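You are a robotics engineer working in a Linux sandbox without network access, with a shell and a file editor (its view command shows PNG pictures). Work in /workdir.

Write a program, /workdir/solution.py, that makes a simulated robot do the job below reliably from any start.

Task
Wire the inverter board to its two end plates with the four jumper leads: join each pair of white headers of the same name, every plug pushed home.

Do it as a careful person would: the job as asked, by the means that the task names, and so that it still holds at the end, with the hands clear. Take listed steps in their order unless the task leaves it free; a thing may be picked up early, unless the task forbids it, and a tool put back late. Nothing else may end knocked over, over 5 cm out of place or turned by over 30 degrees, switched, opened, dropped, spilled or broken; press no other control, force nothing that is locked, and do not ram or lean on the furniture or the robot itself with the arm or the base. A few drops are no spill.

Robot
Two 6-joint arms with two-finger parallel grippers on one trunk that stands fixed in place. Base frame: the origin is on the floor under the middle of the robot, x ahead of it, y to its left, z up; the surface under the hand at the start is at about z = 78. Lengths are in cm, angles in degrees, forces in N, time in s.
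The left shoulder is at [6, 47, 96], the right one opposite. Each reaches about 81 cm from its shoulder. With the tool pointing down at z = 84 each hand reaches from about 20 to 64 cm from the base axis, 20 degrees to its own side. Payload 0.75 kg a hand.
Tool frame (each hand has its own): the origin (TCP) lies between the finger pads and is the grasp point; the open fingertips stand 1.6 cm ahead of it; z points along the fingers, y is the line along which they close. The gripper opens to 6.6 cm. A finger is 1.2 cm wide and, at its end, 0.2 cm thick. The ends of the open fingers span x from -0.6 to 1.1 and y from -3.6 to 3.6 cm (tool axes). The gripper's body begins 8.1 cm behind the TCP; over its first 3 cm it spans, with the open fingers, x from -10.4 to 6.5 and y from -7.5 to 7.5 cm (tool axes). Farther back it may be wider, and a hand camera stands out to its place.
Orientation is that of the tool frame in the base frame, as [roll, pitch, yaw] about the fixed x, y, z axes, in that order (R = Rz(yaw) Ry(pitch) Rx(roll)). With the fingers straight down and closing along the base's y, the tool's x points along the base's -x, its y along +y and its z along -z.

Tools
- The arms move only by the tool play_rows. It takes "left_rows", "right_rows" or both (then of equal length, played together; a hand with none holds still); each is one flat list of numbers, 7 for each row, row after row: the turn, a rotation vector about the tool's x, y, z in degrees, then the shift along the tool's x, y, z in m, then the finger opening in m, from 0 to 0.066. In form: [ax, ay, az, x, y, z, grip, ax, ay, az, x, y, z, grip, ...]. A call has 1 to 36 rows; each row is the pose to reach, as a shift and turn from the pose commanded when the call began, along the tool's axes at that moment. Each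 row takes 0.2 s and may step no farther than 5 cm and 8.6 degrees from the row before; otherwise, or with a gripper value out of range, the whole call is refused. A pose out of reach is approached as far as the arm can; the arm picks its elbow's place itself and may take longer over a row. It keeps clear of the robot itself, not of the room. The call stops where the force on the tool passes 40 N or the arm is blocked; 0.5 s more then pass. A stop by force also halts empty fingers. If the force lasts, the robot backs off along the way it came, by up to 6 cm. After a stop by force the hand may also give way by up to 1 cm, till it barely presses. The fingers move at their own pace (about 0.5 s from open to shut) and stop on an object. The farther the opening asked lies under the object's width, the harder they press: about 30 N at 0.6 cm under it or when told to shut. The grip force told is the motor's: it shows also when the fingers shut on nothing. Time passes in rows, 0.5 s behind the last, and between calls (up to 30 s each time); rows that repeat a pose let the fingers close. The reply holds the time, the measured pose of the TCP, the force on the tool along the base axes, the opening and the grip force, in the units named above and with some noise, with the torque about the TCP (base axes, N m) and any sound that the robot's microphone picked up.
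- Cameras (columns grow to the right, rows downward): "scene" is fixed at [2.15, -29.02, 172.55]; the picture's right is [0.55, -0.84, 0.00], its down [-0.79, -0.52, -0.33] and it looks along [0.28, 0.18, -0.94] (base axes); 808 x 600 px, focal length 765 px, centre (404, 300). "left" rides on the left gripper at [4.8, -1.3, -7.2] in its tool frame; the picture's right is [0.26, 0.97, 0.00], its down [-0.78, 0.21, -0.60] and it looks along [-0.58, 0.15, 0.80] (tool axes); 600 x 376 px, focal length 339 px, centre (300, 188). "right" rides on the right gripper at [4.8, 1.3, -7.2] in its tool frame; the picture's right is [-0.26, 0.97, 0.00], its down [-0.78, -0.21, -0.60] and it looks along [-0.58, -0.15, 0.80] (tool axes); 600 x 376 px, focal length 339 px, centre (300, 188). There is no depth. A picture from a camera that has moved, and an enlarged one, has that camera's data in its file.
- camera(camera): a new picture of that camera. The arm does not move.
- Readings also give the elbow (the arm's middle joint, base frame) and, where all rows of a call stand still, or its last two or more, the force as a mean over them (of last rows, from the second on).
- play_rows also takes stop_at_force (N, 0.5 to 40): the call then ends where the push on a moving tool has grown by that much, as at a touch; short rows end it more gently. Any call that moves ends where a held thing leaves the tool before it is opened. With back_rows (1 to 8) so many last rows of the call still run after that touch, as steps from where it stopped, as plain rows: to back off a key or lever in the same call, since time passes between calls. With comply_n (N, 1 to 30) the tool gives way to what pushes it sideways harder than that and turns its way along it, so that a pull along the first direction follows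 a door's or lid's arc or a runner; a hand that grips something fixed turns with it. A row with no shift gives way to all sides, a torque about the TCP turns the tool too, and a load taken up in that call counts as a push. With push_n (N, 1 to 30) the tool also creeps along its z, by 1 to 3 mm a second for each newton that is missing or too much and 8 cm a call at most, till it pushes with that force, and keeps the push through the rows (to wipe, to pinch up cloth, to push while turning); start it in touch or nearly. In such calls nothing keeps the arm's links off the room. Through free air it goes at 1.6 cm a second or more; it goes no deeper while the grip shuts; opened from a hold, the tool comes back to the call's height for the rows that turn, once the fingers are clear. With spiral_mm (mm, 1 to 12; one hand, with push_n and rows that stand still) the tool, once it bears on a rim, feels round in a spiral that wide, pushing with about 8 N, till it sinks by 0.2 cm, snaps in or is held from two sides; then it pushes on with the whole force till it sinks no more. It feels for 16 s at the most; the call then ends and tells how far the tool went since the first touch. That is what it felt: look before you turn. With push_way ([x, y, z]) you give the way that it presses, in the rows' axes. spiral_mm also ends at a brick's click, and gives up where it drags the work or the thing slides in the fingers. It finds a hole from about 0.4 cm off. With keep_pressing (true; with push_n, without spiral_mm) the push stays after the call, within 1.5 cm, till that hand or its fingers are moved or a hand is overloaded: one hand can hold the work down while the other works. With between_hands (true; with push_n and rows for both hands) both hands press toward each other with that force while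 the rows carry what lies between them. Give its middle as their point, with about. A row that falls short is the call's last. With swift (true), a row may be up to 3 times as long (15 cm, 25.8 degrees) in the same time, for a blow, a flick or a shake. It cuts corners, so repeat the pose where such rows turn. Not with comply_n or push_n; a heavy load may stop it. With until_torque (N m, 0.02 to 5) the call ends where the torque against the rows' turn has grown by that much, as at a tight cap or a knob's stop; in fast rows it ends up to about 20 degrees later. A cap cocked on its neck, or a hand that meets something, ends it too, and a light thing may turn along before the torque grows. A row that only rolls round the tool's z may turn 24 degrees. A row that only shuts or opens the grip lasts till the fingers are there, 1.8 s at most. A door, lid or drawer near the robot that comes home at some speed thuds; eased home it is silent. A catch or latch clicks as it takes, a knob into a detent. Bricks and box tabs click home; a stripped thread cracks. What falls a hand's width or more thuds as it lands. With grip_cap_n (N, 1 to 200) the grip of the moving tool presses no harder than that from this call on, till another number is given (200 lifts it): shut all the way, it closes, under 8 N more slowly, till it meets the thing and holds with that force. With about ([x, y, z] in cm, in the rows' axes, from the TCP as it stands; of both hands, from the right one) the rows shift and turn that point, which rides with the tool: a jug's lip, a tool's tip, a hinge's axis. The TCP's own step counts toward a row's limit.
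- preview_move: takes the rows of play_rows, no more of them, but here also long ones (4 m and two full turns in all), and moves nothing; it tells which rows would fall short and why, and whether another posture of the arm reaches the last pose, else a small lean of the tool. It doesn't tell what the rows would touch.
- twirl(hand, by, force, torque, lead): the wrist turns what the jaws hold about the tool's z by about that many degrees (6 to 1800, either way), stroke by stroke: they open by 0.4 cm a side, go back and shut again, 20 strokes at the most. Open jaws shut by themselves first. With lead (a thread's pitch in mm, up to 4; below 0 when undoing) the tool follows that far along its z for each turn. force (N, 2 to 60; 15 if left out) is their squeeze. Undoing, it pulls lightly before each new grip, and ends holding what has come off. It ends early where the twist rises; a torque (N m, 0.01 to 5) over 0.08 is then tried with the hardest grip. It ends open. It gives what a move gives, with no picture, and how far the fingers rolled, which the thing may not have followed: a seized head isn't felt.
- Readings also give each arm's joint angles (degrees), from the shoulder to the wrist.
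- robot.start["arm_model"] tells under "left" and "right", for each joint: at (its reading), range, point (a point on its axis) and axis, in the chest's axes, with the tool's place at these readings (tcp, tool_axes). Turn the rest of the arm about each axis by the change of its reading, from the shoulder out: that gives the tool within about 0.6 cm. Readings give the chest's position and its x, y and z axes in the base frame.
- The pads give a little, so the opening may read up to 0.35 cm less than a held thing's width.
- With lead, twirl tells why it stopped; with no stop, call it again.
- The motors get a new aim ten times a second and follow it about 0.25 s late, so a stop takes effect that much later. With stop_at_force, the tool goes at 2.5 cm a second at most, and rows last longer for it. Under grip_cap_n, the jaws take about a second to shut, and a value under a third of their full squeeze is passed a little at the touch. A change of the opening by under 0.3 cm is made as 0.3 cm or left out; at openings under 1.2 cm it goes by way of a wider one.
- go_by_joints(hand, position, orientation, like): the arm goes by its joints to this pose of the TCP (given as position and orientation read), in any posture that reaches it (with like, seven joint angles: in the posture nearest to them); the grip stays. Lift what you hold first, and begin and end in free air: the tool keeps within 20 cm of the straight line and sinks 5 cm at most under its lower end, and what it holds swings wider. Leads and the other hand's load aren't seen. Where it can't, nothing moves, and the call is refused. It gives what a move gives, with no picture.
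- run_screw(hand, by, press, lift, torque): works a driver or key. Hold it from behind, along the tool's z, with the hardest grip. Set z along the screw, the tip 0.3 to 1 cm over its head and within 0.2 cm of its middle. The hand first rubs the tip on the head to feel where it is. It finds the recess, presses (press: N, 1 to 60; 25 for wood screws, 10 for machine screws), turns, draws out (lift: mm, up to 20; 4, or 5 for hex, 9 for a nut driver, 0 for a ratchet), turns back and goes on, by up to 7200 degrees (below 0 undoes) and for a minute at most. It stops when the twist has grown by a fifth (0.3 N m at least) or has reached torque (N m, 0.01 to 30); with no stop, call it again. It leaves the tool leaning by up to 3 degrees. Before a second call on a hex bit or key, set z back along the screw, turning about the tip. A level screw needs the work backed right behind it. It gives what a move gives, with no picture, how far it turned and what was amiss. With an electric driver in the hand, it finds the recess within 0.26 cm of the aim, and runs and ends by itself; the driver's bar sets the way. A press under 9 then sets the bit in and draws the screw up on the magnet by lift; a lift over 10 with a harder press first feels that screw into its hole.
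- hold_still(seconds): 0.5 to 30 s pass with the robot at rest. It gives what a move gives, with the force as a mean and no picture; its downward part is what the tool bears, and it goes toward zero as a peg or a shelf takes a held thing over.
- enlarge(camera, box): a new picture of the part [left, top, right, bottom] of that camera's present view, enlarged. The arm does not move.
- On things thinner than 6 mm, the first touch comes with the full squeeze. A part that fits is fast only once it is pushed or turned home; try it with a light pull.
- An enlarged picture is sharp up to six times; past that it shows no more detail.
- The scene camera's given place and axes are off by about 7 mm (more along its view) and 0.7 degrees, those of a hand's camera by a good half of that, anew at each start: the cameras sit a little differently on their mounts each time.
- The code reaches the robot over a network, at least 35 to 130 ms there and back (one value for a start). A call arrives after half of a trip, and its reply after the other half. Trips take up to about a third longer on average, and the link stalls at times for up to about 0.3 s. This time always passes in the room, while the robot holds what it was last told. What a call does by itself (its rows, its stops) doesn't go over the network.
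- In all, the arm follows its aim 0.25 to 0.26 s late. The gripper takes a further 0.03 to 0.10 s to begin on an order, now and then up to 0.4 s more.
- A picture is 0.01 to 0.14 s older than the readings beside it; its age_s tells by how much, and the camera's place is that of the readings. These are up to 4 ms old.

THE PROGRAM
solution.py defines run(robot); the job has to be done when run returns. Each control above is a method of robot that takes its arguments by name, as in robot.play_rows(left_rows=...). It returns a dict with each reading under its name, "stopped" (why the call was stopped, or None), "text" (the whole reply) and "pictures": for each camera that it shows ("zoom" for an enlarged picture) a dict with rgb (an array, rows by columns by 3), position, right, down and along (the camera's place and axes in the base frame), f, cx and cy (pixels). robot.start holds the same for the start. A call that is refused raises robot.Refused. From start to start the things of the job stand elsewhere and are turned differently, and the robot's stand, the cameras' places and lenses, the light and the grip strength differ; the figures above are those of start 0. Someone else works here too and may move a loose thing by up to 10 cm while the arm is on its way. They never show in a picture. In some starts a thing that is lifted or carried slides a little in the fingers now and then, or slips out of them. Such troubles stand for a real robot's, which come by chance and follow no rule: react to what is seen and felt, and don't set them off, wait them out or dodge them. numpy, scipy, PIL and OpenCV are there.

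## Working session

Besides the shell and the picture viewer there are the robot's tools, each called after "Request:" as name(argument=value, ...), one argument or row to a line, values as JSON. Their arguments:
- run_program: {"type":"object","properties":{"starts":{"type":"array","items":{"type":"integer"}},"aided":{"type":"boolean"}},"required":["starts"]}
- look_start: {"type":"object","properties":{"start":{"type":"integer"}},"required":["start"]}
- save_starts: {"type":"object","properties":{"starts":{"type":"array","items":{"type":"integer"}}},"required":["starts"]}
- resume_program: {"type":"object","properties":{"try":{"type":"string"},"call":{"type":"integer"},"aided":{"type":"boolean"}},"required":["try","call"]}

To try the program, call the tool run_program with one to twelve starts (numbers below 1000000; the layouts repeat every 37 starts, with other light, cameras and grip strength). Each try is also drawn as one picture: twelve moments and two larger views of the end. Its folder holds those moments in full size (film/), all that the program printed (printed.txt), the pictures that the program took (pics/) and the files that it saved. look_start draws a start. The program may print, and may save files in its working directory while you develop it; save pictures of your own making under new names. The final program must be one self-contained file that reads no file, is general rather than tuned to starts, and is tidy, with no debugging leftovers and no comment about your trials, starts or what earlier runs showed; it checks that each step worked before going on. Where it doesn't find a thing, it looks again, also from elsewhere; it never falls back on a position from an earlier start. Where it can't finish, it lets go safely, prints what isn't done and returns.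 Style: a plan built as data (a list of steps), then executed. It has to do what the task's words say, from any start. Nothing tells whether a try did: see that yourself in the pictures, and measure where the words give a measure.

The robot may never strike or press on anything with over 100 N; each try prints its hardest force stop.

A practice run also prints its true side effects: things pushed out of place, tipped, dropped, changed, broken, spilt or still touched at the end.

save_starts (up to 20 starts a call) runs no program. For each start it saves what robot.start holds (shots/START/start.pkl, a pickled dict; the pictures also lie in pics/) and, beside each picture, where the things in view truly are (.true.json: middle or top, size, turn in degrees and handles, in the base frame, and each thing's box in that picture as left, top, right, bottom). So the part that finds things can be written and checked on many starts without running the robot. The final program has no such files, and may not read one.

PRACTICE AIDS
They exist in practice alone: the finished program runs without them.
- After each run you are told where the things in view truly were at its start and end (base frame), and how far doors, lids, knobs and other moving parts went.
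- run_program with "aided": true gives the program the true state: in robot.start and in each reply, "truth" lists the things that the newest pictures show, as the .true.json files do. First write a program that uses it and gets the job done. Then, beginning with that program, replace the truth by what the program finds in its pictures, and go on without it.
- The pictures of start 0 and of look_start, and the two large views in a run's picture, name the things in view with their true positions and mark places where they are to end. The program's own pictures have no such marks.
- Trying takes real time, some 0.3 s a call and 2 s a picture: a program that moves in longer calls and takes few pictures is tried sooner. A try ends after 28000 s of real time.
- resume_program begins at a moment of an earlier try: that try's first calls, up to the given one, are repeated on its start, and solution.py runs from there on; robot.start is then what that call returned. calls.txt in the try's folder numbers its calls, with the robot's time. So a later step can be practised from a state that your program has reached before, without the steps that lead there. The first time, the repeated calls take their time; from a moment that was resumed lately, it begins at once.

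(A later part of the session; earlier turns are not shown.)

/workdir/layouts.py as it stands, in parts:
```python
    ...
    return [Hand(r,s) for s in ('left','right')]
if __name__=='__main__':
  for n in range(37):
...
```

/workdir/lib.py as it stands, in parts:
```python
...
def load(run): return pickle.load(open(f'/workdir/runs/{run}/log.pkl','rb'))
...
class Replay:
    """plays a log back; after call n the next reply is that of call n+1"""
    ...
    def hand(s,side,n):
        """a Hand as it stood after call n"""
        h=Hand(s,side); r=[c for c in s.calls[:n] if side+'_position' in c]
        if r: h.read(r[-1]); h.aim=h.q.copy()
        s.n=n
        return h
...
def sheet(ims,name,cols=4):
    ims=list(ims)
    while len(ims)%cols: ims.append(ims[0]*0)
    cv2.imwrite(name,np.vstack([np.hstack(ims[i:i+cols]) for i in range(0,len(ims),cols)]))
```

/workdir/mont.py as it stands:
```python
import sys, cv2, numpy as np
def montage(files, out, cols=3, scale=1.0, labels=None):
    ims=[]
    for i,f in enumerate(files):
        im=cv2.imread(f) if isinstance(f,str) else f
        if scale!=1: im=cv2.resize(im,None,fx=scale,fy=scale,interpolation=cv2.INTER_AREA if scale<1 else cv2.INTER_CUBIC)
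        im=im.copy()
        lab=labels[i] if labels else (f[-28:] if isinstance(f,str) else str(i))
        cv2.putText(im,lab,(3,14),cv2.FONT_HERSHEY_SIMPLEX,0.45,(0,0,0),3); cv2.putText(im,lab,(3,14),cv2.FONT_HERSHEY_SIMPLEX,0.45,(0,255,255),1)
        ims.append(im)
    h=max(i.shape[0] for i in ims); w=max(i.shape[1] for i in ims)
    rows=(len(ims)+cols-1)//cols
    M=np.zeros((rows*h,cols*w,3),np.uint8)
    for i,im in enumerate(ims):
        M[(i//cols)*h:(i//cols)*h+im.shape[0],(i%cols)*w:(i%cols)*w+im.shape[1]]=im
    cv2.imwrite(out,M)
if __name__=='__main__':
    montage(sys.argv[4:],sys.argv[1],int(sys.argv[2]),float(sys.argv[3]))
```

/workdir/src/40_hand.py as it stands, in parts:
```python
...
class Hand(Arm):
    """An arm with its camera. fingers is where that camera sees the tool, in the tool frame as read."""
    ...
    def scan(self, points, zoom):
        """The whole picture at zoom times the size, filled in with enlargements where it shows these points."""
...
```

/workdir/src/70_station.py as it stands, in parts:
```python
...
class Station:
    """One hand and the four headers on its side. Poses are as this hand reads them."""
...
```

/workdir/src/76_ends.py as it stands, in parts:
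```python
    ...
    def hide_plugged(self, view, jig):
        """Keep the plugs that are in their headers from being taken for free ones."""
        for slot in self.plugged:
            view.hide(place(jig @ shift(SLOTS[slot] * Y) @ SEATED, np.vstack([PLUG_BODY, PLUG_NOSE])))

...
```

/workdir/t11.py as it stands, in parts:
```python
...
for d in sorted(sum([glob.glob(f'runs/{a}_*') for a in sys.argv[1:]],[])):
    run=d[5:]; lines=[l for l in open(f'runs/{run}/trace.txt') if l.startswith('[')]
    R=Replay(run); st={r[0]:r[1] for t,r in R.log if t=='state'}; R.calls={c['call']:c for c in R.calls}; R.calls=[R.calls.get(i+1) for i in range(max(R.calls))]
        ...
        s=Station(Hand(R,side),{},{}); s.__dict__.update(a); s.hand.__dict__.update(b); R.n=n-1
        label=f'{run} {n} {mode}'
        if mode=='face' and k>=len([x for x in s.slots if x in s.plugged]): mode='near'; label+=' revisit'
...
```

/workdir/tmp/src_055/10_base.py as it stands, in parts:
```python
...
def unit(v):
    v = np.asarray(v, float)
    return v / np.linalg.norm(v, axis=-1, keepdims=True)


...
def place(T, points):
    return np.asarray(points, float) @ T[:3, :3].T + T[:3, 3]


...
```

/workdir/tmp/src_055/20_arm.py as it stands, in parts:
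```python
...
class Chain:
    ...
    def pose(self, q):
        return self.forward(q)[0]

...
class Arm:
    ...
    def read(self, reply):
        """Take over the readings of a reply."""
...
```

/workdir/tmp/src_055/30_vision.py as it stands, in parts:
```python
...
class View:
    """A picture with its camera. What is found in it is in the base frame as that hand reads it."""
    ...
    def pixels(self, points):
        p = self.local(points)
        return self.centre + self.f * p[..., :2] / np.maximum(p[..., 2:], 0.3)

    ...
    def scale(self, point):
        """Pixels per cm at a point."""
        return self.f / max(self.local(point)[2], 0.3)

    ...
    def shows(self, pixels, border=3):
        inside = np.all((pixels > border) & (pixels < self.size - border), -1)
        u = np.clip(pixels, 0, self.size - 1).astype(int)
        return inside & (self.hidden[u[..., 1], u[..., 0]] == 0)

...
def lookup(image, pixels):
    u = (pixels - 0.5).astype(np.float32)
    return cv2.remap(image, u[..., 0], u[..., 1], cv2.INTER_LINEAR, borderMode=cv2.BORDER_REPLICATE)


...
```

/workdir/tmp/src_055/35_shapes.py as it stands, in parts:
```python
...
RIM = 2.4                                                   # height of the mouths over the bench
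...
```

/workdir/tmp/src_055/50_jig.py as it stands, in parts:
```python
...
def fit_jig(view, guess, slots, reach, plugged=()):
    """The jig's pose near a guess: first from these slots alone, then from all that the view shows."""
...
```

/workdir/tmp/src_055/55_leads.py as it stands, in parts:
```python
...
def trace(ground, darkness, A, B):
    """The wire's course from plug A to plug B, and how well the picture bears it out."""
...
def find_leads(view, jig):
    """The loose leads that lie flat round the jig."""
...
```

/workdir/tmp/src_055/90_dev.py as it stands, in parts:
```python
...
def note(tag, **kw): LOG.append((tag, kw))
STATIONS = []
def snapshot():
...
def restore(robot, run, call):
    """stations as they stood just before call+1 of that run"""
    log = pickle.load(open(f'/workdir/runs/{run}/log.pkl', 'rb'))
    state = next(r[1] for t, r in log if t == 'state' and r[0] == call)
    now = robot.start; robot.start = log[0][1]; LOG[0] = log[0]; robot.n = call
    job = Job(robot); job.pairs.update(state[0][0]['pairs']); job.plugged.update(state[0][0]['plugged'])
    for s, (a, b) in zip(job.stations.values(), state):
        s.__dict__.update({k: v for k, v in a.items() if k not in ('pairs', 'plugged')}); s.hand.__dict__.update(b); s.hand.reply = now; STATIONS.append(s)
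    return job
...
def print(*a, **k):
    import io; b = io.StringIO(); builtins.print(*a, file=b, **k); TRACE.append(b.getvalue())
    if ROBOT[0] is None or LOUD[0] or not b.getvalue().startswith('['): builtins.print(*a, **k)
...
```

```bash
cd /workdir/runs/056_start69/pics && ls *_left.png *_right.png | tr '\n' ' '; cd /workdir; python3 - <<'EOF'
import glob
from mont import montage
f=sorted(glob.glob('runs/056_start69/pics/*_left.png')+glob.glob('runs/056_start69/pics/*_right.png'))
montage(f[6:24],'tmp/m.png',3,0.8)
EOF
```

```text
000_left.png 000_right.png 004_left.png 011_left.png 017_right.png 024_right.png 030_left.png 046_left.png 076_left.png 105_left.png 107_left.png 134_left.png 152_left.png 154_left.png 180_left.png 203_left.png 205_left.png 230_left.png 248_left.png 251_left.png 254_left.png 256_left.png 287_right.png 312_right.png 336_right.png 339_right.png 370_right.png 385_right.png 387_right.png 414_right.png 422_right.png 429_right.png 438_left.png 447_right.png 455_left.png 463_right.png 473_left.png 482_right.png 491_left.png 501_right.png 509_left.png 
```

View /workdir/tmp/m.png

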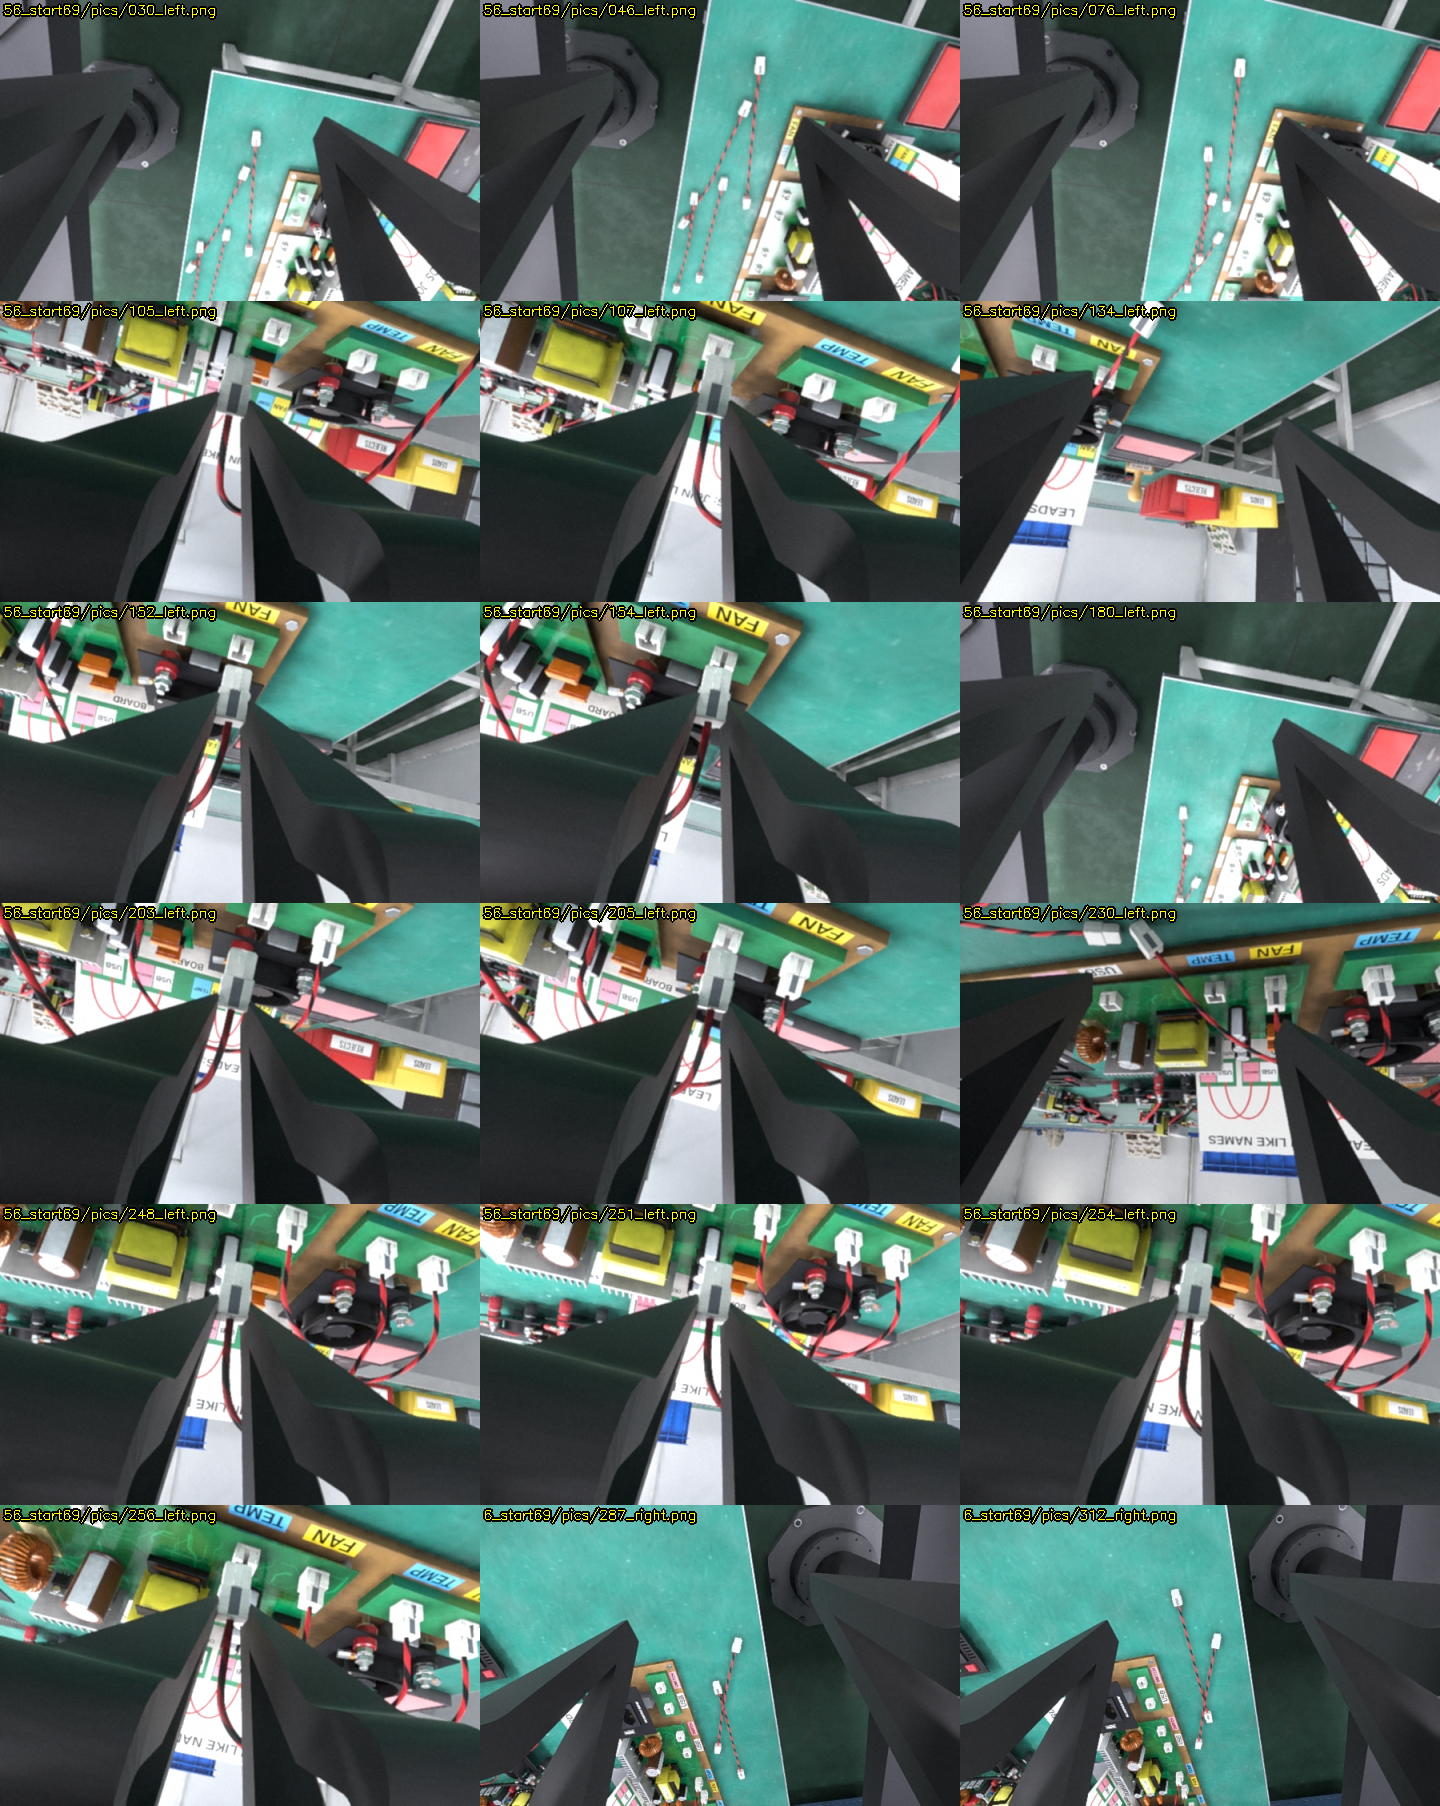

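```bash
cd /workdir; python3 - <<'EOF'
import glob
from mont import montage
f=sorted(glob.glob('runs/056_start67/pics/*_right.png'))
print([x[-13:-10] for x in f])
montage(f[3:12],'tmp/m.png',3,0.8)
EOF
ls shots | tr '\n' ' '; ls runs | grep -E "start(30|32|104|106)$"; cat runs/04[7-9]*/printed.txt runs/05*/printed.txt | grep -v "^\[" | sed -E 's/\([^)]*\)//; s/[0-9]+//g' | sort | uniq -c | sort -rn | head -30
```

```text
['000', '017', '024', '186', '202', '204', '235', '258', '260', '286', '310', '333', '335', '361', '369', '378', '395', '414', '434', '452']
0 1 10 11 12 13 14 15 16 17 18 19 2 20 21 22 23 24 25 26 27 28 29 3 30 31 32 33 34 35 36 37 38 39 4 5 6 7 8 9 044_start30
044_start32
045_start30
     71 first_end : no loose lead was found within reach
     18 not done: header  from the left has no plug that is home
     16 header : TEST; trying again
      8 header : the right hand cannot reach [ . -.  .]; trying again
      8 first_end : the fingers do not get round the plug
      7 first_end : TEST put back
      4 first_end : the plug is out of reach
      3 first_end : the left hand cannot reach [. -. .]
      2 second_end : the fingers do not get round the plug
      2 header : the right hand cannot reach [ . -.   . ]; trying again
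      2 header : the plug does not enter the header; trying again
      2 first_end : the right hand cannot reach [ . -.  .]
      2 first_end : the left hand cannot reach [ .   . . ]
      2 first_end : a lead of the other side lies on top
      1 second_end : the plug is not where it was seen
      1 second_end : the lead's free plug was not found before the jig
      1 first_end : the plug is not in the fingers
      1 first_end : the plug in the fingers cannot be made out
      1 first_end : the left hand cannot reach [.  . .]
      1 first_end : the fingertips were not found in the picture
```

View /workdir/tmp/m.png

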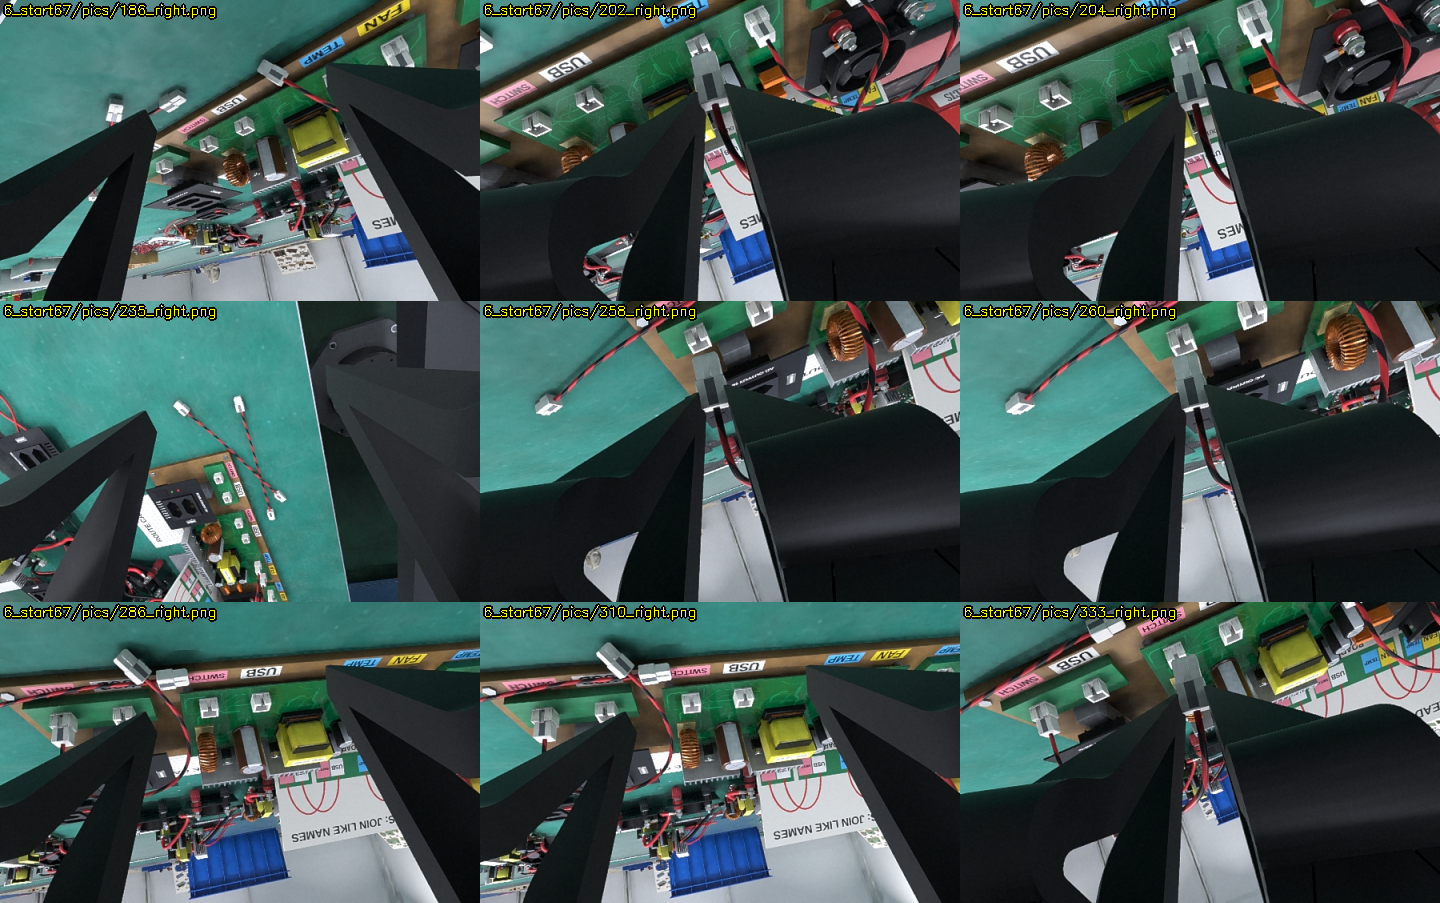

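```bash
cd /workdir; ls shots/30 shots/30/pics; python3 - <<'EOF'
import json,glob,numpy as np,itertools
def leads(s):
    T={}
    for f in sorted(glob.glob(f'shots/{s}/pics/*.true.json')):
        t=json.load(open(f)); t=t if isinstance(t,list) else t.get('things',t)
        L=[x for x in t if 'jumper' in x['name']]
        if len(L)>len(T): T=L
    return T
T=leads(30); print(T[0]); print(T[1])
for s in range(40):
    T=leads(s); out=[]; 
    L=[]
    for x in T:
        c=x.get('centre') or x.get('middle')
        if x['name']=='jumper lead': L.append([c])
        elif L: L[-1].append(c)
    L=[l for l in L if len(l)==3]
    for (i,a),(j,b) in itertools.combinations(enumerate(L),2):
        t=np.linspace(-.05,1.05,111)[:,None]
        A=np.array(a[1])+t*(np.array(a[2])-a[1]); B=np.array(b[1])+t*(np.array(b[2])-b[1])
        d=np.linalg.norm(A[:,None,:2]-B[None,:,:2],axis=2)
        if d.min()<0.45:
            u,v=np.unravel_index(d.argmin(),d.shape)
            ang=np.degrees(np.arccos(abs(np.dot((A[-1]-A[0])[:2],(B[-1]-B[0])[:2]))/np.linalg.norm((A[-1]-A[0])[:2])/np.linalg.norm((B[-1]-B[0])[:2])))
            out.append(f'{i}x{j} at {t[u,0]:.2f},{t[v,0]:.2f} ang {ang:.0f} z {a[0][2]},{b[0][2]}')
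    if out or s in(30,32): print(s,len(L),out, [l[1:] for l in L] if s in (30,32) else '')
EOF
```

```text
shots/30:
pics
start.pkl

shots/30/pics:
000_left.json
000_left.png
000_left.true.json
000_right.json
000_right.png
000_right.true.json
000_scene.json
000_scene.png
000_scene.true.json
{'name': 'jumper lead', 'centre': [30.7, 9.6, 78.2], 'corners': [[31.0, 19.1, 78.4], [31.0, 19.1, 78.4], [30.2, 0.1, 78.4], [30.2, 0.1, 78.4]], 'top_z': 78.5, 'box': [244, 30, 420, 79]}
{'name': 'white jumper plug', 'centre': [31.0, 20.1, 78.4], 'size': [1.1, 0.9, 2.0], 'yaw': -180.0, 'tilt': 90, 'foot_top_z': [78.0, 78.9], 'box': [417, 72, 439, 86]}
3 4 ['1x3 at 0.51,0.73 ang 22 z 78.2,78.4'] 
6 4 ['1x3 at 0.40,1.05 ang 4 z 78.2,78.3'] 
12 4 ['1x3 at -0.02,0.46 ang 41 z 78.3,78.2'] 
15 4 ['1x3 at -0.03,0.42 ang 23 z 78.2,78.8'] 
16 4 ['1x3 at 0.34,0.62 ang 32 z 78.2,78.4'] 
17 4 ['1x3 at 0.47,0.79 ang 18 z 78.2,78.3'] 
19 4 ['0x2 at 1.05,0.66 ang 24 z 78.3,78.2'] 
20 4 ['1x3 at 0.37,0.66 ang 16 z 78.4,78.2'] 
21 4 ['1x3 at 0.10,0.31 ang 3 z 78.3,78.2'] 
22 4 ['0x2 at -0.05,0.24 ang 6 z 78.3,78.2'] 
23 4 ['1x3 at 0.37,0.62 ang 22 z 78.4,78.2'] 
24 4 ['0x2 at 0.42,0.11 ang 50 z 78.2,78.3'] 
27 3 ['0x2 at 0.75,-0.01 ang 20 z 78.2,78.3'] 
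29 4 ['1x3 at 0.47,0.66 ang 22 z 78.4,78.2'] 
30 4 ['0x2 at 0.20,-0.05 ang 3 z 78.2,78.3', '1x3 at 0.23,0.38 ang 28 z 78.3,78.2'] [[[31.0, 20.1, 78.4], [30.2, -0.8, 78.4]], [[36.0, -18.5, 78.4], [45.1, -37.4, 78.4]], [[30.9, 14.9, 78.7], [31.2, -6.1, 78.4]], [[38.4, -14.8, 78.4], [37.5, -35.8, 78.4]]]
31 4 ['0x2 at 0.70,0.40 ang 13 z 78.2,78.4'] 
32 4 ['0x3 at 0.81,0.06 ang 14 z 78.2,78.4'] [[[39.8, 26.7, 78.4], [34.5, 6.5, 78.4]], [[39.3, 14.8, 78.4], [39.1, -6.2, 78.4]], [[40.3, 32.3, 78.4], [43.7, 11.6, 78.4]], [[35.5, 11.6, 78.5], [35.4, -9.4, 78.4]]]
33 4 ['1x3 at 0.42,0.67 ang 33 z 78.4,78.2'] 
```

```bash
cd /workdir; ls runs/056_start67/pics | sed -n '/235_right.png/,+12p' | grep png | tr '\n' ' '; python3 - <<'EOF'
import glob,cv2
from mont import montage
montage([f'runs/056_start67/pics/{n}_zoom.png' for n in range(236,240)],'tmp/m.png',2,1.2)
EOF
```

```text
235_right.png 236_zoom.png 237_zoom.png 238_zoom.png 239_zoom.png 240_zoom.png 241_zoom.png 
```

View /workdir/tmp/m.png

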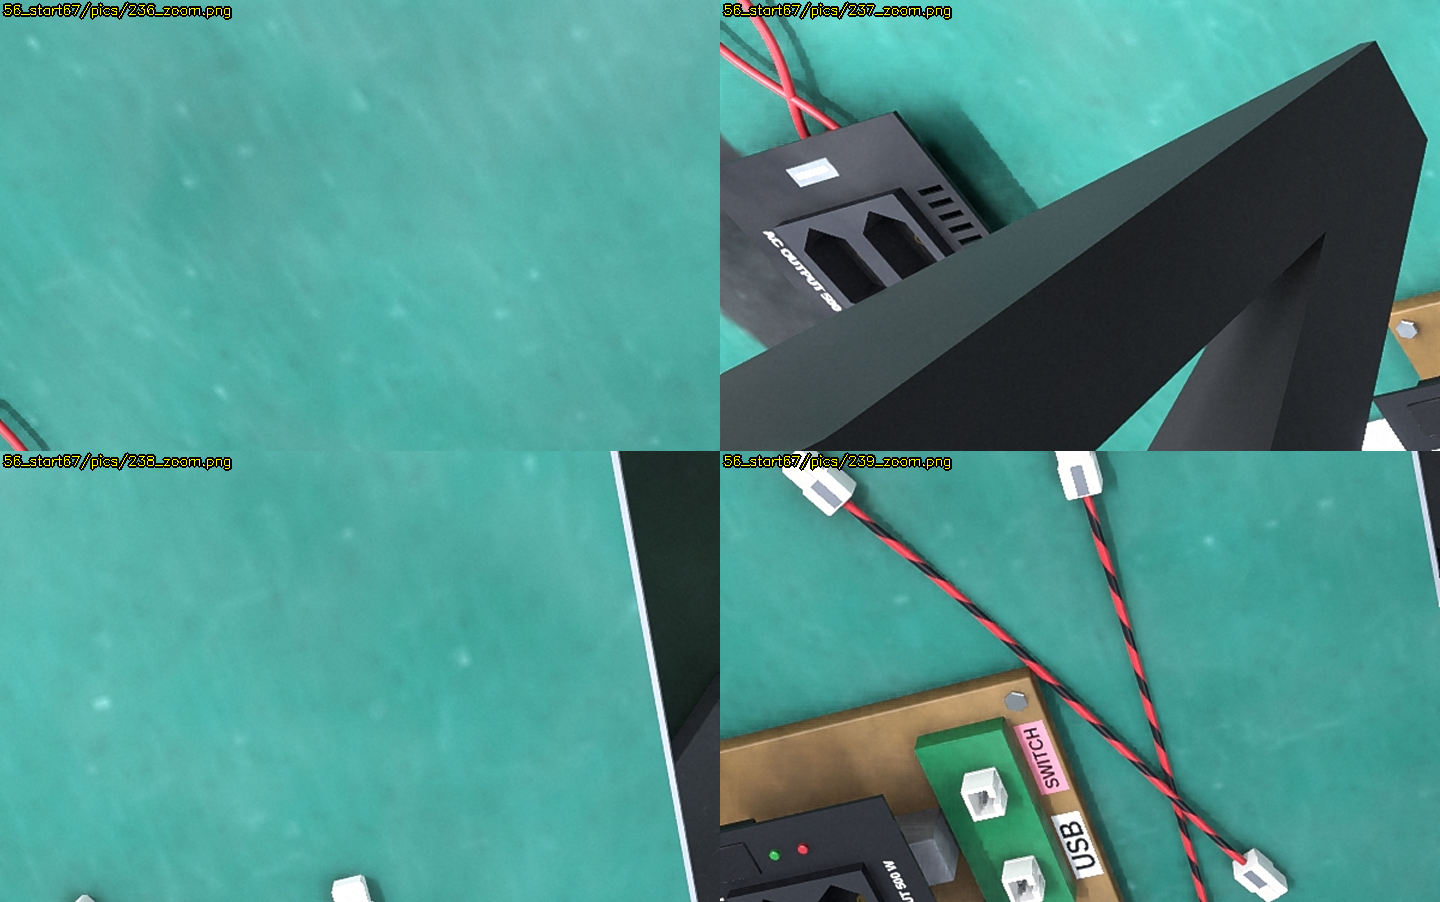

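```bash
cd /workdir; ls runs/*/log.pkl | sed 's/runs\///; s/\/log.pkl//' | awk -F_start '$1>=40{printf "%s ", $0}'; echo; cat ed.py; sed -n 95,192p src/55_leads.py | grep -n -E "DBG|# dev"; grep -n -E "DBG|# dev" src/76_ends.py; df -h /workdir | tail -1; nproc
```

```text
040_start7 041_start10 041_start11 041_start13 041_start14 041_start20 041_start23 041_start24 041_start25 041_start26 041_start9 042_start11 042_start24 043_start10 043_start13 043_start14 043_start20 043_start23 043_start25 043_start26 043_start9 044_start28 044_start29 044_start30 044_start31 044_start32 044_start33 044_start34 044_start35 044_start36 045_start30 045_start31 046_start31 046_start37 046_start39 046_start41 046_start43 046_start45 046_start47 046_start49 048_start68 049_start39 049_start41 049_start68 050_start41 050_start68 051_start38 051_start40 051_start42 051_start44 051_start46 051_start48 051_start51 051_start53 051_start55 051_start57 051_start59 051_start61 052_start31 052_start46 052_start47 052_start48 052_start53 052_start61 053_start61 054_start61 055_start105 055_start70 055_start72 055_start74 055_start76 055_start78 055_start80 055_start81 055_start82 055_start84 055_start86 055_start98 
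def sub(path, old, new, count=1):
    path='/workdir/src/'+path+('' if path.endswith('.py') else '.py')
    s=open(path).read()
    assert s.count(old)>=1, (path, old)
    open(path,'w').write(s.replace(old,new,count))
def between(path,a,b,new):
    path='/workdir/src/'+path+('' if path.endswith('.py') else '.py')
    s=open(path).read(); i=s.index(a); j=s.index(b,i) if b else len(s)
    open(path,'w').write(s[:i]+new+s[j:])
85:            leads[-1].merit = merit  # dev
90:            leads[-1].merit = 0  # dev
97:    DBG('leads', view, jig, leads, fits)
17:        DBG('jig', view, jig_shape(0, self.plugged), found, found.pose)
66:        DBG('options', [(round(float(o[0]), 2), o[2][:2, 3], o[5] is not None) for o in options if o[0] < 25])
99:        DBG('truth')
140:            DBG('jig', view, jig_shape(0, self.plugged), seen, seen.pose, seen.slots)
150:                    DBG('ends', near, [found], plug[:3, 3])
/dev/vda        252G   14G   68G  18% /
2
```

```bash
cd /workdir; cat > cross1.py <<'EOF'
from lib import *
import re,os
want={3,6,12,15,16,17,19,20,21,22,23,24,27,29,30,31,32,33}
out=[]
for f in sorted(glob.glob('runs/0[345]*/log.pkl')):
    run=f.split('/')[1]; s=int(run.split('start')[1])
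    if s%37 not in want or not os.path.exists(f'runs/{run}/trace.txt'): continue
    ns=[int(m) for m in re.findall(r'^\[(\d+)\] leads',open(f'runs/{run}/trace.txt').read(),re.M)]
    if not ns: continue
    log=load(run); calls={r['call']:r for t,r in log[1:] if isinstance(r,dict) and 'call' in r}
    states={r[0]:r[1] for t,r in log if t=='state'}
    for n in ns:
        c=max(k for k in calls if k<=n and calls[k]['name']=='camera')
        side=calls[c]['args']['camera']
        try:
            R=Replay.__new__(Replay); R.log=log; R.start=log[0][1]; R.calls=[calls.get(i+1) for i in range(max(calls))]; R.n=c-1
            a,b=states[c-1][0 if side=='left' else 1]
            st=Station(Hand(R,side),{},{}); st.__dict__.update(a); st.hand.__dict__.update(b)
            area = place(st.jig, list(itertools.product(range(-16, 3, 2), range(-38, 39, 2), [-RIM])))
            view=st.hand.scan(area,3)
            found=fit_jig(view,st.jig,st.slots,3.0,st.plugged)
            if found.score<0.6: continue
            st.hide_plugged(view,found.pose)
            leads=find_leads(view,found.pose)
        except Exception as e:
            print(run,n,'skip',repr(e)[:60]); continue
        near=[(i,j) for (i,x),(j,y) in itertools.combinations(enumerate(leads),2) if np.linalg.norm(x.course[:,None]-y.course,axis=2).min()<0.5]
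        if near:
            view.slopes={}
            pickle.dump((run,n,s%37,dict(rgb=view.rgb.clip(0,255).astype(np.uint8),position=view.eye,right=view.pose[:3,0],down=view.pose[:3,1],along=view.pose[:3,2],f=view.f,cx=view.centre[0],cy=view.centre[1]),view.hidden,found.pose),open(f'tmp/cross/{run}_{n}.pkl','wb'))
            print(run,n,side,len(leads),near,[len(l.under) for l in leads],flush=True)
EOF
mkdir -p tmp/cross; sed -i 's/^STATIONS = \[\]/STATIONS = []/' src/90_dev.py; PYTHONPATH=.:$PYTHONPATH timeout 570 python3 cross1.py 2>&1 | tail -70
```

```text
038_start16 199 right 2 [(0, 1)] [0, 0]
038_start17 43 left 4 [(2, 3)] [0, 0, 0, 0]
038_start17 137 left 3 [(1, 2)] [0, 0, 0]
038_start19 34 left 4 [(0, 1)] [0, 1, 0, 0]
038_start21 31 left 4 [(2, 3)] [0, 0, 0, 1]
038_start21 124 left 3 [(1, 2)] [0, 1, 1]
038_start21 219 right 2 [(0, 1)] [0, 1]
038_start22 35 left 3 [(0, 1)] [0, 1, 0]
041_start20 35 left 4 [(2, 3)] [0, 0, 0, 0]
041_start23 30 left 4 [(1, 3)] [0, 0, 0, 0]
041_start24 64 left 4 [(0, 1)] [0, 0, 0, 0]
042_start24 30 left 4 [(0, 1)] [0, 0, 0, 0]
043_start20 31 left 4 [(2, 3)] [0, 0, 0, 0]
043_start20 234 right 2 [(0, 1)] [0, 0]
043_start23 30 left 4 [(2, 3)] [0, 0, 0, 0]
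043_start23 123 left 3 [(1, 2)] [0, 0, 0]
043_start23 145 left 3 [(1, 2)] [0, 0, 0]
043_start23 240 right 2 [(0, 1)] [0, 0]
044_start29 31 left 4 [(2, 3)] [0, 0, 0, 0]
044_start29 133 left 3 [(1, 2)] [0, 0, 0]
044_start29 156 left 3 [(1, 2)] [0, 0, 0]
044_start29 261 right 2 [(0, 1)] [0, 0]
044_start30 30 left 4 [(0, 1), (2, 3)] [0, 1, 0, 0]
044_start30 226 right 4 [(0, 1)] [0, 0, 0, 0]
044_start31 31 left 4 [(0, 1)] [0, 0, 0, 0]
044_start32 372 right 2 [(0, 1)] [0, 1]
044_start32 396 right 2 [(0, 1)] [0, 0]
044_start33 353 right 2 [(0, 1)] [0, 0]
045_start30 30 left 4 [(0, 1), (2, 3)] [0, 1, 0, 0]
045_start30 118 left 3 [(1, 2)] [0, 0, 0]
045_start30 204 right 2 [(0, 1)] [0, 0]
045_start31 31 left 4 [(0, 1)] [0, 0, 0, 0]
046_start31 31 left 4 [(0, 1)] [0, 0, 0, 0]
046_start43 235 right 2 [(0, 1)] [0, 1]
046_start49 31 left 4 [(2, 3)] [0, 0, 1, 0]
046_start49 221 right 2 [(0, 1)] [0, 1]
048_start68 31 left 4 [(0, 1)] [0, 0, 0, 0]
049_start68 30 left 4 [(1, 2)] [0, 0, 0, 0]
049_start68 72 left 4 [(0, 1)] [0, 0, 0, 0]
049_start68 100 left 4 [(0, 1)] [0, 0, 0, 0]
049_start68 280 left 3 [(1, 2)] [0, 1, 0]
049_start68 287 left 2 [(0, 1)] [1, 0]
049_start68 296 left 3 [(0, 1)] [1, 0, 0]
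049_start68 305 right 3 [(0, 1)] [1, 0, 0]
050_start68 35 left 4 [(0, 1)] [0, 0, 0, 0]
051_start40 31 left 4 [(2, 3)] [0, 0, 0, 0]
051_start40 126 left 3 [(1, 2)] [0, 0, 0]
051_start40 223 right 2 [(0, 1)] [0, 0]
051_start53 30 left 4 [(1, 3)] [0, 0, 0, 0]
051_start53 132 left 3 [(0, 2)] [0, 0, 0]
051_start53 229 right 2 [(0, 1)] [0, 0]
051_start57 31 left 4 [(2, 3)] [0, 0, 0, 0]
051_start57 133 left 3 [(1, 2)] [0, 0, 0]
051_start57 225 right 2 [(0, 1)] [0, 0]
051_start59 31 left 3 [(0, 1)] [0, 1, 0]
051_start61 30 left 4 [(0, 1)] [0, 0, 0, 0]
051_start61 336 right 2 [(0, 1)] [0, 0]
052_start31 31 left 4 [(0, 1)] [0, 0, 0, 0]
052_start53 30 left 4 [(1, 3)] [0, 0, 0, 0]
052_start53 119 left 3 [(0, 2)] [0, 0, 0]
052_start53 216 right 2 [(0, 1)] [0, 0]
052_start61 30 left 4 [(0, 1)] [0, 0, 0, 0]
055_start105 31 left 4 [(0, 1)] [0, 0, 0, 0]
055_start70 31 left 4 [(2, 3)] [0, 0, 0, 0]
055_start70 300 right 2 [(0, 1)] [0, 0]
055_start80 239 right 2 [(0, 1)] [0, 1]
055_start86 31 left 4 [(2, 3)] [0, 0, 1, 0]
055_start86 188 left 3 [(1, 2)] [0, 1, 0]
055_start86 272 right 2 [(0, 1)] [0, 1]
055_start98 30 left 4 [(0, 1)] [0, 0, 0, 0]
```

```bash
cd /workdir; cat > cross2.py <<'EOF'
from lib import *
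import json,os
def truth(s):
    T=[]
    for f in sorted(glob.glob(f'shots/{s}/pics/*.true.json')):
        t=json.load(open(f)); t=t if isinstance(t,list) else t.get('things',t)
        L=[x for x in t if 'jumper' in x['name']]
        if len(L)>len(T): T=L
    L=[]
    for x in T:
        if x['name']=='jumper lead': L.append([x['centre']])
        elif L: L[-1].append(x['centre'])
    L=[np.array(l) for l in L if len(l)==3]; out=[]
    for a,b in itertools.combinations(L,2):
        t=np.linspace(-.05,1.05,111)[:,None]
        A=a[1]+t*(a[2]-a[1]); B=b[1]+t*(b[2]-b[1])
        d=np.linalg.norm(A[:,None,:2]-B[None,:,:2],axis=2)
        if d.min()<0.45:
            top,low=(a,b) if a[0,2]>b[0,2] else (b,a)
            h=lambda l:np.degrees(np.arctan((l[2]-l[1])[0]/(l[2]-l[1])[1]))
            out.append((h(top),h(low)))
    return out
cases=[]
for f in sorted(glob.glob('tmp/cross/0*.pkl')):
    run,n,lay,pic,hidden,J=pickle.load(open(f,'rb'))
    view=View(pic); view.hidden=hidden
    leads=find_leads(view,J)
    for a,b in itertools.combinations(leads,2):
        d=np.linalg.norm(a.course[:,None]-b.course,axis=2)
        if d.min()<0.5:
            h=lambda l:np.degrees(np.arctan((l.wire[-1]-l.wire[0])[0]/(l.wire[-1]-l.wire[0])[1]))
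            best=min([(abs(h(a)-t)+abs(h(b)-l),0) for t,l in truth(lay)]+[(abs(h(b)-t)+abs(h(a)-l),1) for t,l in truth(lay)]+[(99,-1)])
            cases.append((f,lay,[(l.plugs,l.wire) for l in (a,b)],best[1] if best[0]<6 else -1,(b in a.under,a in b.under)))
pickle.dump(cases,open('tmp/cross/cases.p','wb')); print(len(cases),sum(c[3]>=0 for c in cases))
EOF
PYTHONPATH=.:$PYTHONPATH timeout 570 python3 cross2.py
```

```text
81 67
```

```bash
cd /workdir; cat > cross3.py <<'EOF'
from lib import *
cases=pickle.load(open('tmp/cross/cases.p','rb'))
def strip(view,jig,wire,at,half=4.5,wide=0.5,k=40):
    run=np.r_[0,np.cumsum(np.linalg.norm(np.diff(wire,axis=0),axis=1))]
    s=run[at]+np.arange(-half*k,half*k+1)/k
    P=np.c_[[np.interp(s,run,c) for c in wire.T]].T
    ok=(s>0)&(s<run[-1])
    d=np.gradient(wire,axis=0); D=unit(np.c_[[np.interp(s,run,c) for c in d.T]].T)
    N=D[:,::-1]*[1,-1]
    Q=P[None]+np.arange(-wide*k,wide*k+1)[:,None,None]/k*N[None]
    Q=np.concatenate([Q,np.full(Q.shape[:2]+(1,),0.3-RIM)],2)
    return lookup(view.rgb,view.pixels(place(jig,Q))),ok
if __name__=='__main__':
    ims=[]
    for f,lay,L,top,under in cases:
        if any(under) or top<0: continue
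        run,n,lay,pic,hidden,J=pickle.load(open(f,'rb')); view=View(pic)
        d=np.linalg.norm(L[0][1][:,None]-L[1][1],axis=2); ij=np.unravel_index(d.argmin(),d.shape)
        im=np.vstack([strip(view,J,L[k][1],ij[k])[0] for k in (top,1-top)]+[np.zeros((12,361,3))])[:,:,::-1].clip(0,255).astype(np.uint8).copy()
        cv2.putText(im,f'{run} {n}',(0,92),0,0.35,(255,255,255),1)
        ims.append(im)
    print(len(ims)); sheet(ims,'tmp/m.png',4)
EOF
PYTHONPATH=.:$PYTHONPATH python3 cross3.py
```

```text
46
```

View /workdir/tmp/m.png

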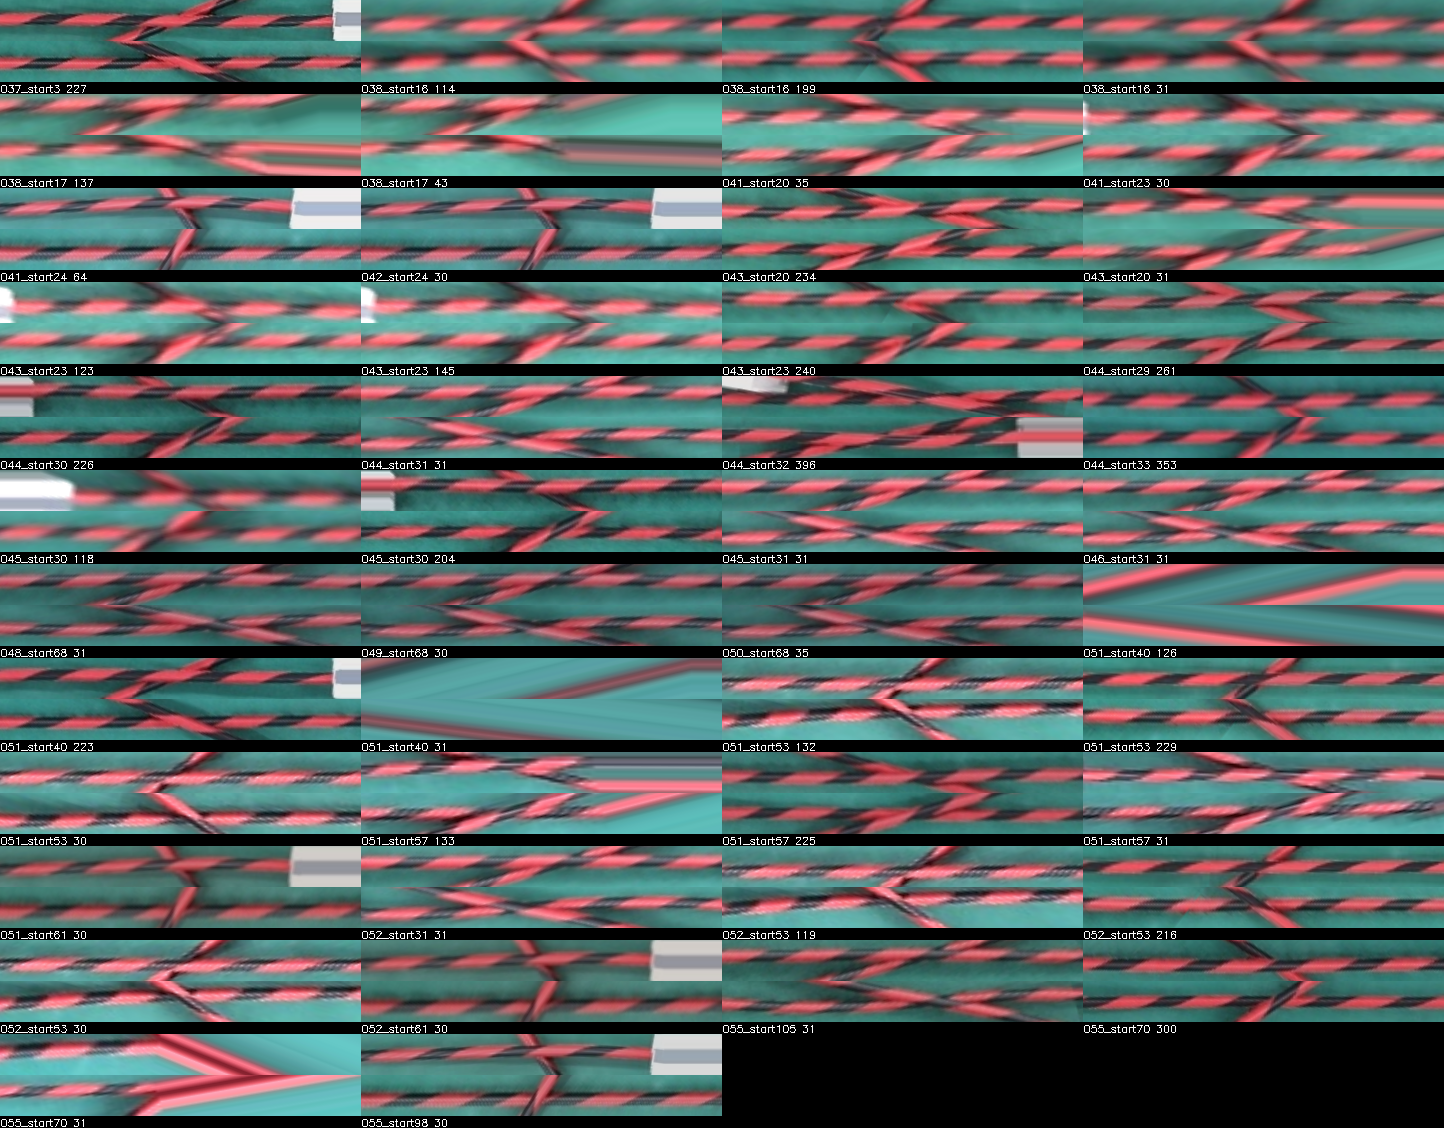

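```bash
cd /workdir; cat > cross4.py <<'EOF'
from lib import *
cases=pickle.load(open('tmp/cross/cases.p','rb'))
TWIST=2.375
def broken(view, jig, wire, other, W=0.09, P=0.2):
    """How much the twist of a wire, where another one crosses it, differs from its twist next to there."""
    run = np.r_[0, np.cumsum(np.linalg.norm(np.diff(wire, axis=0), axis=1))]
    at = run[np.linalg.norm(wire[:, None] - other, axis=2).min(1).argmin()]
    along, across = np.arange(-120, 121) / 30, np.arange(-10, 11)[:, None] / 30
    line = np.array([np.interp(at + along, run, column) for column in wire.T]).T
    inside = np.abs(at + along - run[-1] / 2) < run[-1] / 2 - 0.2
    normal = unit(line[-1] - line[0])[::-1] * [1, -1]
    def strip(offsets):
        points = line + offsets[..., None] * normal
        pixels = view.pixels(place(jig, np.dstack([points, np.full(points.shape[:2], 0.3 - RIM)])))
        return np.where(view.shows(pixels)[..., None], lookup(view.rgb, pixels), np.nan)
    fine = np.array([np.interp(np.linspace(0, 76, 400), np.arange(77), column) for column in other.T]).T
    apart = np.linalg.norm(line[:, None] - fine, axis=2).min(1)
    green = strip(across + 0 * along)[..., 1]
    clear = inside & (apart > 0.5) & np.isfinite(green).all(0)
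    if clear.sum() < 40: return np.nan
    dark = np.clip(np.minimum(green[0], green[-1]) * 0.9 - green, 0, 25)[:, clear] + 1e-3
    middle = np.polyval(np.polyfit(along[clear], (dark * across).sum(0) / dark.sum(0), 1), along)
    rgb = strip(middle + across[7:-7])
    red = rgb[..., 0] - rgb[..., 1]
    red = (red - np.nanmean(red[:, inside])) / np.nanstd(red[:, inside])
    red[:, ~inside] = np.nan
    window = np.abs(along) < 1.2
    out=[]
    for sign in (1,-1):
        e=[]
        for k in range(67,77):
            d=(red - np.roll(red, sign*k, 1))[:, window]
            if np.isfinite(d).mean()>0.7: e.append((np.nanmean(d**2), np.nanmean(d[:, (apart<P)[window]]**2)))
        if e: out.append(min(e))
    return np.min(out,0) if out else np.nan
if __name__=='__main__':
    import warnings; warnings.simplefilter('ignore')
    for f,lay,L,top,under in cases:
        if any(under) or top<0: continue
        run,n,lay,pic,hidden,J=pickle.load(open(f,'rb')); view=View(pic); view.hidden=hidden
        r=[broken(view,J,L[k][1],L[1-k][1])*np.ones(2) for k in (top,1-top)]
        c=L[0][1][np.linalg.norm(L[0][1][:,None]-L[1][1],axis=2).min(1).argmin()]
        print(run,n,round(view.scale(place(J,[*c,-2]))),r[0],r[1],r[1]/r[0])
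EOF
PYTHONPATH=.:$PYTHONPATH python3 cross4.py
```

```text
037_start3 227 26 [0.36 0.23] [0.67 0.6 ] [1.85 2.56]
038_start16 114 18 [0.16 0.1 ] [1.31 3.2 ] [ 8.22 33.16]
038_start16 199 24 [0.34 0.34] [0.38 0.5 ] [1.12 1.46]
038_start16 31 18 [0.17 0.16] [1.39 3.37] [ 8.16 21.65]
038_start17 137 17 [0.63 0.86] [1.7 2. ] [2.69 2.33]
038_start17 43 17 [0.76 0.99] [3.06 2.69] [4.03 2.73]
041_start20 35 17 [0.49 0.52] [1.53 2.04] [3.15 3.96]
041_start23 30 18 [0.93 0.92] [0.44 0.35] [0.47 0.38]
041_start24 64 25 [0.65 0.25] [0.49 0.77] [0.76 3.05]
042_start24 30 25 [0.68 0.21] [0.51 0.71] [0.75 3.38]
043_start20 234 25 [0.81 0.74] [0.65 0.53] [0.81 0.72]
043_start20 31 17 [0.94 0.89] [1.51 0.96] [1.6  1.08]
043_start23 123 18 [0.96 1.66] [0.39 0.55] [0.41 0.33]
043_start23 145 18 [0.76 1.13] [0.46 0.5 ] [0.6  0.44]
043_start23 240 24 [0.71 0.97] [1.03 1.43] [1.45 1.48]
044_start29 261 25 [0.47 0.43] [0.73 0.61] [1.54 1.42]
044_start30 226 24 [0.25 0.43] [0.83 1.19] [3.36 2.75]
044_start31 31 25 [0.46 0.45] [0.98 1.05] [2.14 2.34]
044_start32 396 23 [1.51 1.43] [nan nan] [nan nan]
044_start33 353 25 [0.21 0.34] [0.92 1.27] [4.45 3.77]
045_start30 118 17 [1.23 0.99] [0.68 0.9 ] [0.55 0.91]
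045_start30 204 25 [0.23 0.35] [0.82 1.17] [3.65 3.4 ]
045_start31 31 25 [0.44 0.47] [0.83 0.94] [1.9  2.01]
046_start31 31 25 [0.4  0.41] [0.87 0.97] [2.21 2.38]
048_start68 31 24 [0.58 0.62] [0.89 1.01] [1.53 1.63]
049_start68 30 24 [0.47 0.46] [1.11 1.12] [2.37 2.42]
050_start68 35 24 [0.51 0.48] [1.19 1.18] [2.3  2.45]
051_start40 126 17 [nan nan] [nan nan] [nan nan]
051_start40 223 27 [0.39 0.31] [0.59 0.53] [1.52 1.72]
051_start40 31 18 [nan nan] [nan nan] [nan nan]
051_start53 132 18 [0.15 0.11] [1.49 0.55] [10.08  5.17]
051_start53 229 23 [0.41 0.19] [0.42 0.4 ] [1.04 2.12]
051_start53 30 18 [0.17 0.11] [1.14 2.43] [ 6.71 21.15]
051_start57 133 17 [2.59 1.39] [3.67 3.31] [1.42 2.37]
051_start57 225 26 [0.71 0.76] [0.79 0.35] [1.11 0.47]
051_start57 31 17 [0.47 0.52] [1.19 1.92] [2.55 3.67]
051_start61 30 25 [0.97 0.11] [0.51 1.04] [0.52 9.78]
052_start31 31 25 [0.48 0.5 ] [0.89 0.87] [1.84 1.72]
052_start53 119 18 [0.13 0.11] [1.56 0.73] [12.41  6.48]
052_start53 216 23 [0.29 0.2 ] [0.31 0.44] [1.09 2.23]
052_start53 30 18 [0.13 0.08] [0.58 0.77] [4.5  9.57]
052_start61 30 26 [0.93 0.15] [0.58 1.04] [0.62 6.84]
055_start105 31 24 [0.49 0.52] [0.9  0.99] [1.84 1.9 ]
055_start70 300 25 [0.21 0.38] [1.02 1.19] [4.76 3.12]
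055_start70 31 18 [nan nan] [nan nan] [nan nan]
055_start98 30 26 [0.71 0.11] [0.51 0.7 ] [0.72 6.15]
```

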